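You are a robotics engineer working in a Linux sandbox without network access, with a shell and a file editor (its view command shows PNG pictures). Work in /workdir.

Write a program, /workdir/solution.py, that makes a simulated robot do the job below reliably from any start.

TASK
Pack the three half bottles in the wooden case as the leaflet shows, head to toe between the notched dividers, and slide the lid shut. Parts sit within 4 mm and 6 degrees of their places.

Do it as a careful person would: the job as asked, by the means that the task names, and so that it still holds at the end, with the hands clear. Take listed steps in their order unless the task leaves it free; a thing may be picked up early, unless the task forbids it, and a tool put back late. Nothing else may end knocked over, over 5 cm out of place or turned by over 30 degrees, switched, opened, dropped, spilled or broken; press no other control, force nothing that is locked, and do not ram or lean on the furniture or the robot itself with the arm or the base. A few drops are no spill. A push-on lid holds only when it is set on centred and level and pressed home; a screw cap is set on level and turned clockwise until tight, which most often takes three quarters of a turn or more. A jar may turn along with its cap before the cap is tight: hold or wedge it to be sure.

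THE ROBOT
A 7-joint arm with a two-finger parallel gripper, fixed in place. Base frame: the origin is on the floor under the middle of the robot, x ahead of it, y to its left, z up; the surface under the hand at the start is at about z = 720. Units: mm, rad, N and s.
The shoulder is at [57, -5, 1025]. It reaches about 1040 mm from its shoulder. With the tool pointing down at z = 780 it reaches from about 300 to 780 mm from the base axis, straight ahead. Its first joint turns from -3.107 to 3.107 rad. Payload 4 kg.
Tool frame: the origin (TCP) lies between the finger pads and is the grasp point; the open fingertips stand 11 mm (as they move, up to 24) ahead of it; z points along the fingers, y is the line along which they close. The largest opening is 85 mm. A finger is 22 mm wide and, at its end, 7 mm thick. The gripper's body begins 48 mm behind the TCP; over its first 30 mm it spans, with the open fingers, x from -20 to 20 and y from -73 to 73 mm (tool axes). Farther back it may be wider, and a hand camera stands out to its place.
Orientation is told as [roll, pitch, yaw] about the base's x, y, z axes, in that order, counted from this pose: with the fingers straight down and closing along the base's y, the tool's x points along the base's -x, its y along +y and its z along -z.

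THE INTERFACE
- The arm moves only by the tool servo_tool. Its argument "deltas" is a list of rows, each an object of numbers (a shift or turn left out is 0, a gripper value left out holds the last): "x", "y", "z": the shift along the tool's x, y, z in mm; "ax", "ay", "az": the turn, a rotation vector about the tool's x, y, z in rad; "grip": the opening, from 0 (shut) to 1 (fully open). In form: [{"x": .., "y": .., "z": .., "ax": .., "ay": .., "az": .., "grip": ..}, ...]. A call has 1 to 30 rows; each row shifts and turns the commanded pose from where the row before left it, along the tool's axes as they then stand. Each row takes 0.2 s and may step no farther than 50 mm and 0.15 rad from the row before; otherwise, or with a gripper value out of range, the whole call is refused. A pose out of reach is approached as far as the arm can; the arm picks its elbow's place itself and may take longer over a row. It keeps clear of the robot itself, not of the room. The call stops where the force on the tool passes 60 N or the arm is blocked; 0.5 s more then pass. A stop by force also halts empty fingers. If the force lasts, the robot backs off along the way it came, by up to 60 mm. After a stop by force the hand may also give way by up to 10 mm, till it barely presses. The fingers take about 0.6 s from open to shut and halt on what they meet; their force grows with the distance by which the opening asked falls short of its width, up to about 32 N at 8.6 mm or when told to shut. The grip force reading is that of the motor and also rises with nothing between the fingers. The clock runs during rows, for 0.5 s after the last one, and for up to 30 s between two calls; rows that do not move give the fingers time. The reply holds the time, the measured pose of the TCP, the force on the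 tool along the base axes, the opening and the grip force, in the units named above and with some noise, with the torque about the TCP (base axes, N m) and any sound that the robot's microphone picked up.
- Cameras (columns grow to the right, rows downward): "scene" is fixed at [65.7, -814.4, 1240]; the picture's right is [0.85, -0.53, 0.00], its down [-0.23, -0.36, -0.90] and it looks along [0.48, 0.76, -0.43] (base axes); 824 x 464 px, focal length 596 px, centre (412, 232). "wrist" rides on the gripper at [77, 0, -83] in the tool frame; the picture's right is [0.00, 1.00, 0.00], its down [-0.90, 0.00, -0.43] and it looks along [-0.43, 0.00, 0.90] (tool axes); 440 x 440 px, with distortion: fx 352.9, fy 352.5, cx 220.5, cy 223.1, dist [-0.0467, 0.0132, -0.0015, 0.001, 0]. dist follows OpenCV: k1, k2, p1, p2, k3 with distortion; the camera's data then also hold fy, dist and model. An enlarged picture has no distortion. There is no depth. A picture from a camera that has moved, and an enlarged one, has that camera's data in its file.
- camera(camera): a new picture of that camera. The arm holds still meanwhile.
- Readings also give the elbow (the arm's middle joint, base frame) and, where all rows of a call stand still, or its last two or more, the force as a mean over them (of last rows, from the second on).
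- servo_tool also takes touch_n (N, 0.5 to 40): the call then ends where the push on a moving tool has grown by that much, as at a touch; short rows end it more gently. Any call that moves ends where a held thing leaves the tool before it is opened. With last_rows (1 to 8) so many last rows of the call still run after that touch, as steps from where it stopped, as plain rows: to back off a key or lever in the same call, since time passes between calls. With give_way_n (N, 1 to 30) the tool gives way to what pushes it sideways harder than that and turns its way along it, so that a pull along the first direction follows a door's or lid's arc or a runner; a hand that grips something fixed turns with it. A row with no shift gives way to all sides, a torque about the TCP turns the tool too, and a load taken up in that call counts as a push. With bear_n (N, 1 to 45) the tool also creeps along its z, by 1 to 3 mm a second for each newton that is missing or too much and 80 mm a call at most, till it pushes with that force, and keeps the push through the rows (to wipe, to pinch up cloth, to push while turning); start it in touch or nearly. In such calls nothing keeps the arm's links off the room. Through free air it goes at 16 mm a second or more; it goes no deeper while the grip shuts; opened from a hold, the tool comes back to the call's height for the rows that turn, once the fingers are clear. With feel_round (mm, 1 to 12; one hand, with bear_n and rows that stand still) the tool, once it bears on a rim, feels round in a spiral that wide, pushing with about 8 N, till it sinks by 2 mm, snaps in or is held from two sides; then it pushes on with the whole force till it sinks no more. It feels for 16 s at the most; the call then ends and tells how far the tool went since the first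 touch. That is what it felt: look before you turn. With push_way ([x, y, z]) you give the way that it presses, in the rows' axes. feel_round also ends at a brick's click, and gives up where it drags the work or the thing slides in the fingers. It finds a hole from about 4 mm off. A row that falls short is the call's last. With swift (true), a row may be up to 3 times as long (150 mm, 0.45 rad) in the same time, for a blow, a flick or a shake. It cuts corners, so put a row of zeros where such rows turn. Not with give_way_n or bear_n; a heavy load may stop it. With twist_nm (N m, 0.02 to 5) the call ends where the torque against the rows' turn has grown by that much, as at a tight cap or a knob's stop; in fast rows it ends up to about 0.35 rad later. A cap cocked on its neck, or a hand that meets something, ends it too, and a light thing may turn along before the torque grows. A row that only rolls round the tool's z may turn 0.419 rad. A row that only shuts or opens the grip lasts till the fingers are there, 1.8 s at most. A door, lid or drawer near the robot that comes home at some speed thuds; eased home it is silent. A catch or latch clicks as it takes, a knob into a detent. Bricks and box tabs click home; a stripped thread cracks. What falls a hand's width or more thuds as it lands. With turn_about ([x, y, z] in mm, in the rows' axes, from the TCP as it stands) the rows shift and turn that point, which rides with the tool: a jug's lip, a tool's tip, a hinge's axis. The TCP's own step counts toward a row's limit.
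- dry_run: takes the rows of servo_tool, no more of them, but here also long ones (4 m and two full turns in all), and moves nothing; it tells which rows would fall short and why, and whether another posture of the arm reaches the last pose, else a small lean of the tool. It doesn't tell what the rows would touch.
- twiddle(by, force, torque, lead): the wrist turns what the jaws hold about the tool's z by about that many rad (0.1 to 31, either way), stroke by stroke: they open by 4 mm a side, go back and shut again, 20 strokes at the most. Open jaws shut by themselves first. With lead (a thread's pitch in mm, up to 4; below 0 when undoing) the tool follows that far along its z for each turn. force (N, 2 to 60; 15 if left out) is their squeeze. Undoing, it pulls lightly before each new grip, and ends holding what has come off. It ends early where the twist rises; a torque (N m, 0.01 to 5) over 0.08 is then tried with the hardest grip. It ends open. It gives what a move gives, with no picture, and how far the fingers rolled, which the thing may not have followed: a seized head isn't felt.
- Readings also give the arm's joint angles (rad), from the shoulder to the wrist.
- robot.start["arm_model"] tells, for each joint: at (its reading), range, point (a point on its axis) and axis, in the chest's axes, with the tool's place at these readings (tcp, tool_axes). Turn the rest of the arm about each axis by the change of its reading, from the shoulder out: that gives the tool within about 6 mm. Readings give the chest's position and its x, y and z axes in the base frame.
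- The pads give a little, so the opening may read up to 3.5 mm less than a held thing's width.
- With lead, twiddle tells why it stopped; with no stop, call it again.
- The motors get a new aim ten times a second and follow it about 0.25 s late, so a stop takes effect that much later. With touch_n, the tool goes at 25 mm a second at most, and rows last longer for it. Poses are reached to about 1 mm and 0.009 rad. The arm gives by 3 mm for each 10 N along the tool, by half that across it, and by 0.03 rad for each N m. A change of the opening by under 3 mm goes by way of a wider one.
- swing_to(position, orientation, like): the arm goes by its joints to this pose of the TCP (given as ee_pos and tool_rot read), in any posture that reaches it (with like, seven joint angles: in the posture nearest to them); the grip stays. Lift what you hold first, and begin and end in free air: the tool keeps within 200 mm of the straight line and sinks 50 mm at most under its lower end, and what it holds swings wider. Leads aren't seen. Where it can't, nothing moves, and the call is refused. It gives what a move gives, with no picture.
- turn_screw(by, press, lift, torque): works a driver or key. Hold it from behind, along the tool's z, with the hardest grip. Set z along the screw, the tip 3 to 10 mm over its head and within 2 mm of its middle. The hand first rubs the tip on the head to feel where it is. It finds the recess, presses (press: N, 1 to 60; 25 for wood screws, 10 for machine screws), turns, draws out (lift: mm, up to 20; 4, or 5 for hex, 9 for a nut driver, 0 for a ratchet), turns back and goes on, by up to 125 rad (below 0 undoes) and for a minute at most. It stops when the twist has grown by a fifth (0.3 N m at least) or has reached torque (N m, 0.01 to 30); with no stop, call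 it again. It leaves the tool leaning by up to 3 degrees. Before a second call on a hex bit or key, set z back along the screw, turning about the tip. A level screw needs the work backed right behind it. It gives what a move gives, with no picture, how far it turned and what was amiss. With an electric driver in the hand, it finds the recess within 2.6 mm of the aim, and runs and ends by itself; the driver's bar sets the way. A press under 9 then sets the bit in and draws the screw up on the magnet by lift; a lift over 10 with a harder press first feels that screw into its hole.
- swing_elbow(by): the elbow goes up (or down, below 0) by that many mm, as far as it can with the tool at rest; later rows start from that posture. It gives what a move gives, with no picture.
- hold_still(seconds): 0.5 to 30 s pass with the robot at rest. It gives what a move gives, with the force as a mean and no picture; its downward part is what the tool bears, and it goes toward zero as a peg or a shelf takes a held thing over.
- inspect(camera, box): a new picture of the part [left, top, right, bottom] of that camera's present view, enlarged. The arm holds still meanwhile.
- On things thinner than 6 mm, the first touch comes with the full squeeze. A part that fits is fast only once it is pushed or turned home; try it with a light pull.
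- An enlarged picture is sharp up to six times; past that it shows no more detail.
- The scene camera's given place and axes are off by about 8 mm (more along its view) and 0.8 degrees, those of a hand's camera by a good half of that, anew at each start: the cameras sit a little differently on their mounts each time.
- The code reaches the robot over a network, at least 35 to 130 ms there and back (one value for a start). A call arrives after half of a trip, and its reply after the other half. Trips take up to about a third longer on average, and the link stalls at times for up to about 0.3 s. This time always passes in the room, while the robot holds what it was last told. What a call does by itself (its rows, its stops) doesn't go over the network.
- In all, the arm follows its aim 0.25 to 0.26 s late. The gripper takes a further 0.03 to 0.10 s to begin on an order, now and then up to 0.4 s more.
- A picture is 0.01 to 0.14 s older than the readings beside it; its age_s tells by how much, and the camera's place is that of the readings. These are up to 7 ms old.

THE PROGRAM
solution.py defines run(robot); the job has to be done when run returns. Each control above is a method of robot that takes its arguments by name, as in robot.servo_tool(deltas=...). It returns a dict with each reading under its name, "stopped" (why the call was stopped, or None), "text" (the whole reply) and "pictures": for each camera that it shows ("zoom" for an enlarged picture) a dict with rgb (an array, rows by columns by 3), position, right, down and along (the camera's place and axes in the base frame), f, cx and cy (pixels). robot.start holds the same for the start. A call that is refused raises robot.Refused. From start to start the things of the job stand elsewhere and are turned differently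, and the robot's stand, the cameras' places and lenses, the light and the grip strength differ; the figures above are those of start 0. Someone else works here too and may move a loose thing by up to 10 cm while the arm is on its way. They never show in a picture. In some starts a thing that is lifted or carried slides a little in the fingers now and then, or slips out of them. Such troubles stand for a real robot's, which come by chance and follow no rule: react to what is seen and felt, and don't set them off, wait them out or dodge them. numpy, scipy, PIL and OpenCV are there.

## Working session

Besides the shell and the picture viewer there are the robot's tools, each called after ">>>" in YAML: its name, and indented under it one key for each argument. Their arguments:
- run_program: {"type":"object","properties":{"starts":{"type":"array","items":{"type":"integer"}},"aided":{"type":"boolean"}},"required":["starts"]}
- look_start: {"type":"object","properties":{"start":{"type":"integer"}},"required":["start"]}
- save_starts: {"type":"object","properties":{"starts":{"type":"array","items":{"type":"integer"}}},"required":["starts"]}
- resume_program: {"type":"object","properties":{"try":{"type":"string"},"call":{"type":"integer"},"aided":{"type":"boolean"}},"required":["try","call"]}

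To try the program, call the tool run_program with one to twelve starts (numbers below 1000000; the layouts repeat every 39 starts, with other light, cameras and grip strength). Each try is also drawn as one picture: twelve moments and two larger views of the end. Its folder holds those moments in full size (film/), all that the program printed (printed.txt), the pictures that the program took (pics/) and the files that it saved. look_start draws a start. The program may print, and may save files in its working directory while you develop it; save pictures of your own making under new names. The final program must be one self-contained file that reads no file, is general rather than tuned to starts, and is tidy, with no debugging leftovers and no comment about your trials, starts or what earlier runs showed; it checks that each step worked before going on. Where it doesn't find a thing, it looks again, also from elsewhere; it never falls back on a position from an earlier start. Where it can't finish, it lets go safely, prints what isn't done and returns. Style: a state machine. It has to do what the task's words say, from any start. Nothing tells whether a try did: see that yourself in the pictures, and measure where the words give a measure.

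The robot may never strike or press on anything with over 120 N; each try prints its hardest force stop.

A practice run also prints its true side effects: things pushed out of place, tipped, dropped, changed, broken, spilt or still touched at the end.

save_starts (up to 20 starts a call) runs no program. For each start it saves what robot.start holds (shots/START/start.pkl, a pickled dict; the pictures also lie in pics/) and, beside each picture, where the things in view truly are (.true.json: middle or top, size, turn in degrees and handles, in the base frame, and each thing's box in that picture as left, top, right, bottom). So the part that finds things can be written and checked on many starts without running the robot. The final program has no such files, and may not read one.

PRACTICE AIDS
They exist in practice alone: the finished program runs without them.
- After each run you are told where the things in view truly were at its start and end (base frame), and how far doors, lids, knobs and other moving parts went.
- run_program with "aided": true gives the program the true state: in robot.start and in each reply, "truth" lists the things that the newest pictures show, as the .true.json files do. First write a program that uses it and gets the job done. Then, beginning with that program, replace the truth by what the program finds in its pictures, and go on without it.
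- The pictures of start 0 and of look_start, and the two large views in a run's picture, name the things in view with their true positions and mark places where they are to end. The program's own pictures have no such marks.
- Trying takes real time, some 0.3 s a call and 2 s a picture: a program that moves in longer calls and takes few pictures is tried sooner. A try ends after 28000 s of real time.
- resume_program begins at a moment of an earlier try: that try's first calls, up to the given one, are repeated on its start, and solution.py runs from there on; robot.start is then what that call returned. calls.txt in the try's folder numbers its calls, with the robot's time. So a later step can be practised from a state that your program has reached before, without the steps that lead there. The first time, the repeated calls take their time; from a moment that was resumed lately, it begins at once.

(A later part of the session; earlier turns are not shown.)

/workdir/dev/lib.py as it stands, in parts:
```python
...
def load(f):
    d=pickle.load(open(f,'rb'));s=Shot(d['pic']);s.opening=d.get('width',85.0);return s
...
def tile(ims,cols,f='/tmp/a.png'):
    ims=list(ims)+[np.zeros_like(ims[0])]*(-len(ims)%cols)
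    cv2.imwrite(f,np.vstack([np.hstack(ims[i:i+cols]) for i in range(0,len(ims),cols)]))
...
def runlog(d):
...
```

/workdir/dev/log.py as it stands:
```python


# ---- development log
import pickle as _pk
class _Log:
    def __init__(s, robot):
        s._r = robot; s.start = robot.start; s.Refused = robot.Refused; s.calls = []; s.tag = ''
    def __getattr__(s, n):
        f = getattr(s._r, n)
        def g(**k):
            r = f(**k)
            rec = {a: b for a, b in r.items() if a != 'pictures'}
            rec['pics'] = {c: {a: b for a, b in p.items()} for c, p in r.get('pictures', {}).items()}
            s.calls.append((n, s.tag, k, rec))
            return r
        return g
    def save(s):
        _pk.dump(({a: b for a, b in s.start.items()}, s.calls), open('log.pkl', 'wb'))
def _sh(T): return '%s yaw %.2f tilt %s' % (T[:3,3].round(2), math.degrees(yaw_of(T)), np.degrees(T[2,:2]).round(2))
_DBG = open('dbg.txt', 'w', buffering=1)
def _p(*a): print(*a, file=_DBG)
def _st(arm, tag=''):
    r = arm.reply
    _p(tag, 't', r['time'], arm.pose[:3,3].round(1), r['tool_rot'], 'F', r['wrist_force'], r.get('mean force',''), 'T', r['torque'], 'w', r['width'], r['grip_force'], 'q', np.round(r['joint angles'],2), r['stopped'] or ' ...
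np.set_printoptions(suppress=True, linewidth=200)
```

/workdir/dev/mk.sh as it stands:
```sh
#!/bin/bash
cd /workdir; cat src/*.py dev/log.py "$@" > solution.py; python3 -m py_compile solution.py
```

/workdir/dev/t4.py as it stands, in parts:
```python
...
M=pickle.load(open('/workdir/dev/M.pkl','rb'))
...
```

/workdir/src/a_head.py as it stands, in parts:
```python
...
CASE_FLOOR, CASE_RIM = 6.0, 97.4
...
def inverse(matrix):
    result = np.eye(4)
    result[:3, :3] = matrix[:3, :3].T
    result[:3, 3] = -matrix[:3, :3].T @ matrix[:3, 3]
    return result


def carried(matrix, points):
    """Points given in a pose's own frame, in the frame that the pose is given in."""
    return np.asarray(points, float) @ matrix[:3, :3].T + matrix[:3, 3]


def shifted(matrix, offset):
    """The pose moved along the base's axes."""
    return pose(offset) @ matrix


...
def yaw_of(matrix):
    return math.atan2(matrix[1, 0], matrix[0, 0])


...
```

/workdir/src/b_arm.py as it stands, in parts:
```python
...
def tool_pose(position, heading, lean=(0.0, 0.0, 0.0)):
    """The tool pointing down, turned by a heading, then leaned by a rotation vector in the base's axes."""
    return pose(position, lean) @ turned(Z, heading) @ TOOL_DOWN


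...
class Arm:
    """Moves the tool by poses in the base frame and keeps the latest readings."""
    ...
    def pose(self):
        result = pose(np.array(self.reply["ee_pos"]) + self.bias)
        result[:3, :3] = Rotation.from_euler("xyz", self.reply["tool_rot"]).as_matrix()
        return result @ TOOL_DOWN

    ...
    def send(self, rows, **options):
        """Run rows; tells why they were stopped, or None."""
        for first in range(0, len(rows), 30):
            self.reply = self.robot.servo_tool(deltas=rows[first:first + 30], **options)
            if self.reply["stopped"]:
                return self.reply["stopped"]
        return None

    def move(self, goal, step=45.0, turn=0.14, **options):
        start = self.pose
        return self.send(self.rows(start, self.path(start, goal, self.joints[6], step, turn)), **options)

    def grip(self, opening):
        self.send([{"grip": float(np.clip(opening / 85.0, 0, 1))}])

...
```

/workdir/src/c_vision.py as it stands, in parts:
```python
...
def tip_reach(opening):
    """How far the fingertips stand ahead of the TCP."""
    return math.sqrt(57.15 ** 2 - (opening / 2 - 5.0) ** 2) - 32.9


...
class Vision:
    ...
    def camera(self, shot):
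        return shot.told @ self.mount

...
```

View /workdir/start0/pics/000_scene.png

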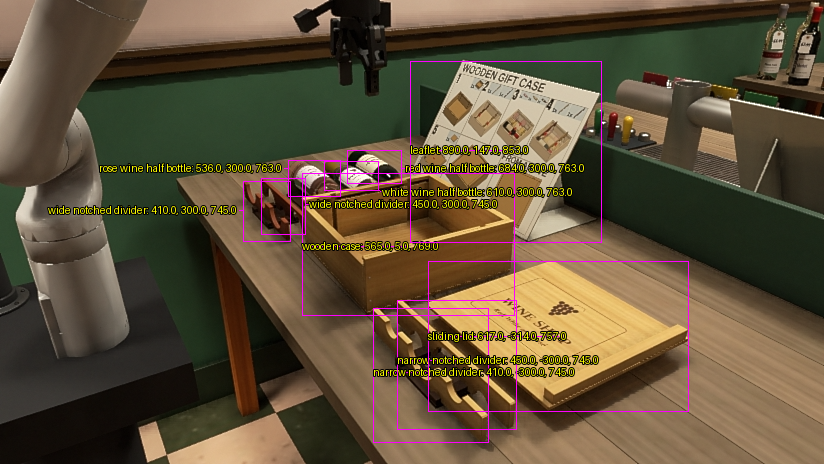

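```bash
cd /workdir; ls shots/2 shots/2/pics; cat shots/2/pics/000_scene.true.json | head -c 4000; echo; python3 -c "
import pickle
d=pickle.load(open('shots/2/start.pkl','rb'))
print({k:v for k,v in d.items() if k not in ('pictures',)})
"; nproc; free -g
```

```text
shots/2:
pics
start.pkl

shots/2/pics:
000_scene.json
000_scene.png
000_scene.true.json
000_wrist.json
000_wrist.png
000_wrist.true.json
{"time_s": 0.0, "things": [{"name": "wooden case", "centre": [685.0, 51.0, 769.0], "size": [274.0, 270.0, 98.0], "yaw": -95.0, "tilt": 0, "foot_top_z": [720.0, 817.0], "box": [371, 225, 470, 282]}, {"name": "wide notched divider", "centre": [510.0, 350.0, 745.0], "size": [254.0, 8.0, 38.0], "yaw": -90.0, "tilt": 0, "foot_top_z": [726.0, 764.0], "box": [329, 230, 356, 257]}, {"name": "wide notched divider", "centre": [550.0, 350.0, 745.0], "size": [254.0, 8.0, 38.0], "yaw": -90.0, "tilt": 180, "foot_top_z": [726.0, 764.0], "box": [338, 228, 366, 255]}, {"name": "narrow notched divider", "centre": [510.0, -250.0, 745.0], "size": [254.0, 8.0, 38.0], "yaw": -90.0, "tilt": 0, "foot_top_z": [726.0, 764.0], "box": [398, 277, 440, 316]}, {"name": "narrow notched divider", "centre": [550.0, -250.0, 745.0], "size": [254.0, 8.0, 38.0], "yaw": -90.0, "tilt": 180, "foot_top_z": [726.0, 764.0], "box": [408, 275, 451, 313]}, {"name": "red wine half bottle", "centre": [784.0, 350.0, 763.0], "size": [60.0, 60.0, 240.0], "yaw": 180.0, "tilt": 90, "foot_top_z": [733.0, 793.0], "box": [385, 215, 413, 230]}, {"name": "white wine half bottle", "centre": [710.0, 350.0, 763.0], "size": [60.0, 60.0, 240.0], "yaw": 0.0, "tilt": 90, "foot_top_z": [733.0, 793.0], "box": [372, 221, 400, 232]}, {"name": "rose wine half bottle", "centre": [636.0, 350.0, 763.0], "size": [60.0, 60.0, 240.0], "yaw": 180.0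, "tilt": 90, "foot_top_z": [733.0, 793.0], "box": [352, 220, 380, 241]}, {"name": "sliding lid", "centre": [717.0, -264.0, 757.0], "size": [261.0, 254.0, 22.0], "yaw": -90.0, "tilt": 0, "foot_top_z": [746.0, 768.0], "box": [422, 265, 532, 307]}]}
{'stopped': None, 'text': 'time: 0.0\nee_pos: [540.0, 62.2, 1002.8]\ntool_rot: [0.0, 0.0, 0.0]\nwrist_force: [0.0, 0.0, 0.2]\ntorque: [-0.02, -0.02, 0.01]\nwidth: 85.4\ngrip_force: 0.0\njoint angles: [-0.407, 0.623, -0.948, 1.393, 0.504, 1.379, 2.597]\nelbow: [276.9, -105.2, 1371.1]\nchest position: [0.1, -0.0, 1024.9]\nchest axes: [[1.0, -0.0002, 0.0], [0.0002, 1.0, 0.0], [0.0, 0.0, 1.0]]', 'time': 0.0, 'ee_pos': [540.0, 62.2, 1002.8], 'tool_rot': [0.0, 0.0, 0.0], 'wrist_force': [0.0, 0.0, 0.2], 'torque': [-0.02, -0.02, 0.01], 'width': 85.4, 'grip_force': 0.0, 'joint angles': [-0.407, 0.623, -0.948, 1.393, 0.504, 1.379, 2.597], 'elbow': [276.9, -105.2, 1371.1], 'chest position': [0.1, -0.0, 1024.9], 'chest axes': [[1.0, -0.0002, 0.0], [0.0002, 1.0, 0.0], [0.0, 0.0, 1.0]], 'arm_model': {'at': [-0.40719, 0.62326, -0.94806, 1.39277, 0.50405, 1.37829, 2.5967], 'range': [[-3.05433, 3.05433], [-2.19911, 2.19911], [-3.05433, 3.05433], [0.03491, 2.53073], [-3.05433, 3.05433], [-2.04204, 2.04204], [-3.05433, 3.05433]], 'point': [[60.0, 0.0, -128.4], [57.9, -4.9, 0.0], [168.1, -59.4, 170.8], [278.5, -103.0, 344.7], [451.1, 8.1, 307.8], [539.9, 62.1, 287.5], [539.8, 62.3, 120.1]], 'axis': [[0.0, 0.0, 1.0], [0.396, 0.9182, 0.0], [-0.536, 0.2312, -0.8119], [-0.3746, 0.7968, 0.4742], [-0.8395, -0.5085, 0.1913], [-0.5181, 0.8553, 0.0001], [0.0, -0.0001, 1.0]], 'slides': [False, False, False, False, False, False, False], 'tcp': [539.8, 62.3, -22.0], 'tool_axes': [[-1.0, 0.0003, 0.0], [0.0003, 1.0, 0.0001], [0.0, 0.0001, -1.0]]}}
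2
               total        used        free      shared  buff/cache   available
Mem:               3           0           3           0           0           3
Swap:              0           0           0
```

```bash
cd /workdir; python3 -c "
import pickle,numpy as np
np.set_printoptions(suppress=True,linewidth=170)
d=pickle.load(open('dev/M.pkl','rb'));print(d[15])
"; cat dev/t4.py | head -50; python3 - <<'E'
import json
for s in range(39):
    t=json.load(open(f'/workdir/shots/{s}/pics/000_scene.true.json'))['things']
    d={}
    for x in t: d.setdefault(x['name'].split()[0],x)
    print(s,d['wooden']['centre'][:2],d['wooden']['yaw'],d.get('red',{}).get('centre'),d.get('sliding',{}).get('centre'))
E
```

```text
(array([[ 0.99999406, -0.00283596,  0.00195944, -4.00829976],
       [ 0.00283347,  0.99999517,  0.00127346,  2.09736577],
       [-0.00196304, -0.0012679 ,  0.99999727,  2.54574562],
       [ 0.        ,  0.        ,  0.        ,  1.        ]]), array([[ -0.03195733,   0.99948923,   0.        , 596.82252598],
       [ -0.99948923,  -0.03195733,   0.        , 102.4108467 ],
       [  0.        ,   0.        ,   1.        , 719.4327465 ],
       [  0.        ,   0.        ,   0.        ,   1.        ]]))
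exec(open('/workdir/dev/lib.py').read())
import time
M=pickle.load(open('/workdir/dev/M.pkl','rb'))
for st in map(int,sys.argv[1:]):
    start,calls,S,tr=runlog(f'/workdir/runs/006_start{st}');v=Vision()
    print('start',st,[(k[0][:6],t['centre'][:2]) for k,t in tr.items()])
    t=time.time();C=CaseShape()
    for T in v.search(S[:3],C,720,5):
        f=v.fit(S[:3],C,T,UPRIGHT,(10,6,3,2,1));print('  case',show(T),show(f.pose),round(f.share,2),f.seen)
    print(time.time()-t);v.mount=M[st][0];oth=[(C.boxes,M[st][1])]
    for name,sh,z,n in [('lid',LidShape(),746,4),('bottle',BottleShape(),763,7)]+[((l,u),DividerShape(l,u),745,3) for l in('dark','pale') for u in (True,False)]:
        t=time.time()
        for T in v.search(S[:3],sh,z,n):
            f=v.fit(S[:3],sh,T,LEVEL,(8,4,2,1),oth);print('  ',name,T[:2,3].round(),show(f.pose)[:-12],round(f.share,2),f.seen,round(f.scatter,2),v.capsule_colour(S[:3],f.pose) if name=='bottle' else '')
0 [565.0, 5.0] 178.0 [684.0, 300.0, 763.0] [617.0, -314.0, 757.0]
1 [589.0, 56.0] -93.0 [684.0, 350.0, 763.0] [617.0, -264.0, 757.0]
2 [685.0, 51.0] -95.0 [784.0, 350.0, 763.0] [717.0, -264.0, 757.0]
3 [555.0, -2.0] -96.0 [734.0, 300.0, 763.0] [667.0, -314.0, 757.0]
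4 [612.0, 96.0] -87.0 [734.0, 400.0, 763.0] [667.0, -214.0, 757.0]
5 [613.0, 8.0] -94.0 [784.0, 300.0, 763.0] [717.0, -314.0, 757.0]
6 [559.0, 54.0] -94.0 [734.0, 350.0, 763.0] [667.0, -264.0, 757.0]
7 [551.0, 5.0] -91.0 [684.0, 300.0, 763.0] [617.0, -314.0, 757.0]
8 [687.0, -6.0] -93.0 [784.0, 300.0, 763.0] [717.0, -314.0, 757.0]
9 [541.0, -7.0] -96.0 [684.0, 300.0, 763.0] [617.0, -314.0, 757.0]
10 [622.0, 152.0] -96.0 [734.0, 450.0, 763.0] [667.0, -164.0, 757.0]
11 [609.0, 2.0] -96.0 [734.0, 300.0, 763.0] [667.0, -314.0, 757.0]
12 [517.0, 62.0] -90.0 [634.0, 350.0, 763.0] [567.0, -264.0, 757.0]
13 [627.0, -4.0] -87.0 [734.0, 300.0, 763.0] [667.0, -314.0, 757.0]
14 [539.0, 52.0] -86.0 [684.0, 350.0, 763.0] [617.0, -264.0, 757.0]
15 [597.0, 101.0] -92.0 [734.0, 400.0, 763.0] [667.0, -214.0, 757.0]
16 [510.0, 48.0] -89.0 [684.0, 350.0, 763.0] [617.0, -264.0, 757.0]
17 [624.0, -60.0] -94.0 [734.0, 250.0, 763.0] [667.0, -364.0, 757.0]
18 [598.0, 3.0] -86.0 [784.0, 300.0, 763.0] [717.0, -314.0, 757.0]
19 [643.0, 45.0] -91.0 [784.0, 350.0, 763.0] [717.0, -264.0, 757.0]
20 [635.0, 147.0] -83.0 [734.0, 450.0, 763.0] [667.0, -164.0, 757.0]
21 [555.0, 96.0] -94.0 [684.0, 400.0, 763.0] [617.0, -214.0, 757.0]
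22 [551.0, 153.0] -90.0 [684.0, 450.0, 763.0] [617.0, -164.0, 757.0]
23 [614.0, -2.0] -82.0 [734.0, 300.0, 763.0] [667.0, -314.0, 757.0]
24 [628.0, 103.0] -98.0 [734.0, 400.0, 763.0] [667.0, -214.0, 757.0]
25 [576.0, 97.0] -86.0 [734.0, 400.0, 763.0] [667.0, -214.0, 757.0]
26 [544.0, 108.0] 87.0 [684.0, 400.0, 763.0] [617.0, -214.0, 757.0]
27 [585.0, 152.0] -81.0 [684.0, 450.0, 763.0] [617.0, -164.0, 757.0]
28 [660.0, 4.0] -93.0 [784.0, 300.0, 763.0] [717.0, -314.0, 757.0]
29 [555.0, 13.0] -178.0 [684.0, 300.0, 763.0] [617.0, -314.0, 757.0]
30 [622.0, -5.0] -90.0 [734.0, 300.0, 763.0] [667.0, -314.0, 757.0]
31 [609.0, 6.0] -90.0 [734.0, 300.0, 763.0] [667.0, -314.0, 757.0]
32 [663.0, 10.0] -93.0 [784.0, 300.0, 763.0] [717.0, -314.0, 757.0]
33 [644.0, 96.0] -97.0 [734.0, 400.0, 763.0] [667.0, -214.0, 757.0]
34 [518.0, -6.0] -91.0 [684.0, 300.0, 763.0] [617.0, -314.0, 757.0]
35 [573.0, 43.0] -88.0 [734.0, 350.0, 763.0] [667.0, -264.0, 757.0]
36 [565.0, 154.0] -90.0 [684.0, 450.0, 763.0] [617.0, -164.0, 757.0]
37 [575.0, 152.0] -91.0 [734.0, 450.0, 763.0] [667.0, -164.0, 757.0]
38 [594.0, 116.0] -92.0 [734.0, 400.0, 763.0] [667.0, -214.0, 757.0]
```

```bash
cd /workdir; cat > dev/e3.py <<'E'
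def run(robot):
    robot = _Log(robot)
    try: _run(robot)
    finally: robot.save()
def _run(robot):
    a = Arm(robot); pi = math.pi
    C = pose((596.82,102.41,719.9), math.radians(-91.83)*Z)
    def at(p, dh): return tool_pose(carried(C,p), yaw_of(C)+dh)
    # closing direction along case Y; wall inner face at Y=-123
    a.move(at((0,-30,200),0)); _st(a,'above')
    for op in (62, 10):
        a.grip(op); a.send([{},{}]); w=a.opening; tip=tip_reach(w)
        for depth in ((4,10,20,30,38,44,50,56,62,70) if op>30 else (50,56,62,68)):
            guess = 8+ (depth*0.45)+8
            y0 = -123 + w/2 + min(guess, 48)+ (6 if op<30 else 0)
            T = at((0,y0,CASE_RIM-depth+tip),0)
            a.move(shifted(T,(0,0,0)) if depth>4 and not (op<30 and depth==50) else at((0,y0+10,CASE_RIM-depth+tip),0)); a.move(T); a.send([{},{},{}])
            f0=np.array(a.reply['wrist_force'])
            d = (inverse(T)@C)[:3,1]*-1.0
            rows=[dict(x=float(d[0]),y=float(d[1]),z=0.0)]*30
            why=a.send(rows,touch_n=1.5)
            p=carried(inverse(C),a.pose[:3,3]); f=np.array(a.reply['wrist_force'])-f0
            _p('op',w,'depth %.1f'%(CASE_RIM-p[2]+tip),'outer %.1f'%(p[1]+123-w/2),'F',f.round(1),a.reply['torque'],why)
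            a.move(at((0,p[1]+14,p[2]),0))
        a.move(at((0,-30,200),0))
    _p(a.reply['text'])
    r=robot.camera(camera='scene')
E
dev/mk.sh dev/e3.py
```

```text
(no output)
```

>>> run_program:
  starts: [15]
  aided: true

```text
start 15: the program ran to its end; ended at 119 s after 79 calls; force stops 0; side effects: none; picture: runs/008_start15/film.png
truly, at the start (base frame, mm): wooden case middle [597.0, 101.0, 769.0], turned -92.0 degrees; wide notched divider middle [460.0, 400.0, 745.0], turned -90.0 degrees; wide notched divider middle [500.0, 400.0, 745.0], turned -90.0 degrees; narrow notched divider middle [460.0, -200.0, 745.0], turned -90.0 degrees; narrow notched divider middle [500.0, -200.0, 745.0], turned -90.0 degrees; red wine half bottle middle [734.0, 400.0, 763.0], turned 180.0 degrees; white wine half bottle middle [660.0, 400.0, 763.0], turned 0.0 degrees; rose wine half bottle middle [586.0, 400.0, 763.0], turned 180.0 degrees; sliding lid middle [667.0, -214.0, 757.0], turned -90.0 degrees
truly, at the end (base frame, mm): wooden case middle [593.0, 102.0, 769.0], turned -92.0 degrees; wide notched divider middle [460.0, 400.0, 745.0], turned -90.0 degrees; wide notched divider middle [500.0, 400.0, 745.0], turned -90.0 degrees; narrow notched divider middle [460.0, -200.0, 745.0], turned -90.0 degrees; narrow notched divider middle [500.0, -200.0, 745.0], turned -90.0 degrees; red wine half bottle middle [734.0, 400.0, 763.0], turned 180.0 degrees; white wine half bottle middle [660.0, 400.0, 763.0], turned 0.0 degrees; rose wine half bottle middle [586.0, 400.0, 763.0], turned 180.0 degrees; sliding lid middle [667.0, -214.0, 757.0], turned -90.0 degrees; leaflet middle [936.0, 244.0, 853.0], turned -91.0 degrees
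```

```bash
cd /workdir; cat $(ls -d runs/* | tail -1)/dbg.txt
```

```text
above t 8.6 [565.5 103.5 919.5] [0.002, -0.004, -1.604] F [0.2, 0.9, 0.2]  T [-0.04, -0.02, 0.06] w 85.1 0.0 q [-0.06  0.64 -0.45  1.44  0.3   1.13  1.1 ] 
op 62.3 depth 3.7 outer 6.5 F [ 1.2 -0.1 -0.1] [-0.02, -0.01, -0.02] stopped in row 14: the force on the tool changed by as much as was asked; the commanded pose now lies on the row's line, as far along as the tool got
op 62.3 depth 10.7 outer 13.2 F [0.7 1.4 0.9] [-0.02, 0.04, -0.02] stopped in row 10: the force on the tool changed by as much as was asked; the commanded pose now lies on the row's line, as far along as the tool got
op 62.3 depth 19.8 outer 13.2 F [-0.1 -1.   0.4] [-0.03, 0.0, 0.03] stopped in row 15: the force on the tool changed by as much as was asked; the commanded pose now lies on the row's line, as far along as the tool got
op 62.3 depth 30.0 outer 12.7 F [-1.1 -0.8 -1. ] [0.0, 0.0, -0.01] stopped in row 20: the force on the tool changed by as much as was asked; the commanded pose now lies on the row's line, as far along as the tool got
op 62.3 depth 37.8 outer 13.2 F [ 0.  -0.9  0. ] [-0.02, -0.01, -0.04] stopped in row 22: the force on the tool changed by as much as was asked; the commanded pose now lies on the row's line, as far along as the tool got
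op 62.3 depth 43.5 outer 24.1 F [ 0.3 -0.6 -0.1] [0.0, 0.01, 0.0] stopped in row 14: the force on the tool changed by as much as was asked; the commanded pose now lies on the row's line, as far along as the tool got
op 62.3 depth 52.3 outer 30.3 F [-0.2  0.2  0.7] [0.0, 0.02, -0.01] stopped in row 10: the force on the tool changed by as much as was asked; the commanded pose now lies on the row's line, as far along as the tool got
op 62.3 depth 57.8 outer 30.7 F [-0.2  0.3  0. ] [0.01, 0.01, -0.02] stopped in row 14: the force on the tool changed by as much as was asked; the commanded pose now lies on the row's line, as far along as the tool got
op 62.3 depth 60.6 outer 30.4 F [-0.1 -1.7  0.6] [0.0, 0.01, -0.01] stopped in row 16: the force on the tool changed by as much as was asked; the commanded pose now lies on the row's line, as far along as the tool got
op 62.3 depth 71.5 outer 31.7 F [ 0.7 -1.3  0. ] [0.0, 0.04, -0.02] stopped in row 19: the force on the tool changed by as much as was asked; the commanded pose now lies on the row's line, as far along as the tool got
op 10.1 depth 47.3 outer 27.7 F [0.1 0.1 0. ] [0.03, -0.03, -0.02] stopped in row 18: the force on the tool changed by as much as was asked; the commanded pose now lies on the row's line, as far along as the tool got
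op 10.1 depth 55.9 outer 32.9 F [-0.5  0.4 -0.5] [0.0, 0.02, -0.02] stopped in row 15: the force on the tool changed by as much as was asked; the commanded pose now lies on the row's line, as far along as the tool got
op 10.1 depth 60.5 outer 35.7 F [0.2 0.9 0.1] [0.0, 0.04, -0.03] stopped in row 17: the force on the tool changed by as much as was asked; the commanded pose now lies on the row's line, as far along as the tool got
op 10.1 depth 67.7 outer 41.0 F [-0.3  0.8  0.5] [-0.01, 0.02, 0.02] stopped in row 15: the force on the tool changed by as much as was asked; the commanded pose now lies on the row's line, as far along as the tool got
time: 119.3
ee_pos: [567.8, 101.6, 919.1]
tool_rot: [0.003, 0.0, -1.604]
wrist_force: [0.6, 0.6, -0.5]
torque: [0.01, -0.03, 0.0]
width: 10.1
grip_force: 0.0
joint angles: [-0.068, 0.648, -0.452, 1.435, 0.298, 1.124, 1.105]
elbow: [310.2, -24.3, 1361.7]
joints allow a turn about the tool's z of: [5.236, -2.443]
chest position: [0.2, 0.0, 1024.8]
chest axes: [[1.0, 0.0, 0.0], [0.0, 1.0, 0.0], [0.0, 0.0, 1.0]]
```

```bash
cd /workdir
cat > dev/v1.py <<'E'
exec(open('/workdir/dev/lib.py').read())
start,calls,S,tr=runlog('/workdir/runs/006_start15')
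print([s.tag for s in S])
tile([cv2.resize(s.rgb.astype(np.uint8)[:,:,::-1],None,fx=1.5,fy=1.5,interpolation=cv2.INTER_CUBIC) for s in S if s.tag in('wide','bott')]+[cv2.resize(S[0].rgb.astype(np.uint8)[:,:,::-1],None,fx=1.5,fy=1.5)],3)
E
python3 dev/v1.py
```

```text
['survey', 'survey', 'survey', 'cal', 'cal', 'cal', 'cal', 'cal', 'nar', 'lid', 'wide', 'bott']
```

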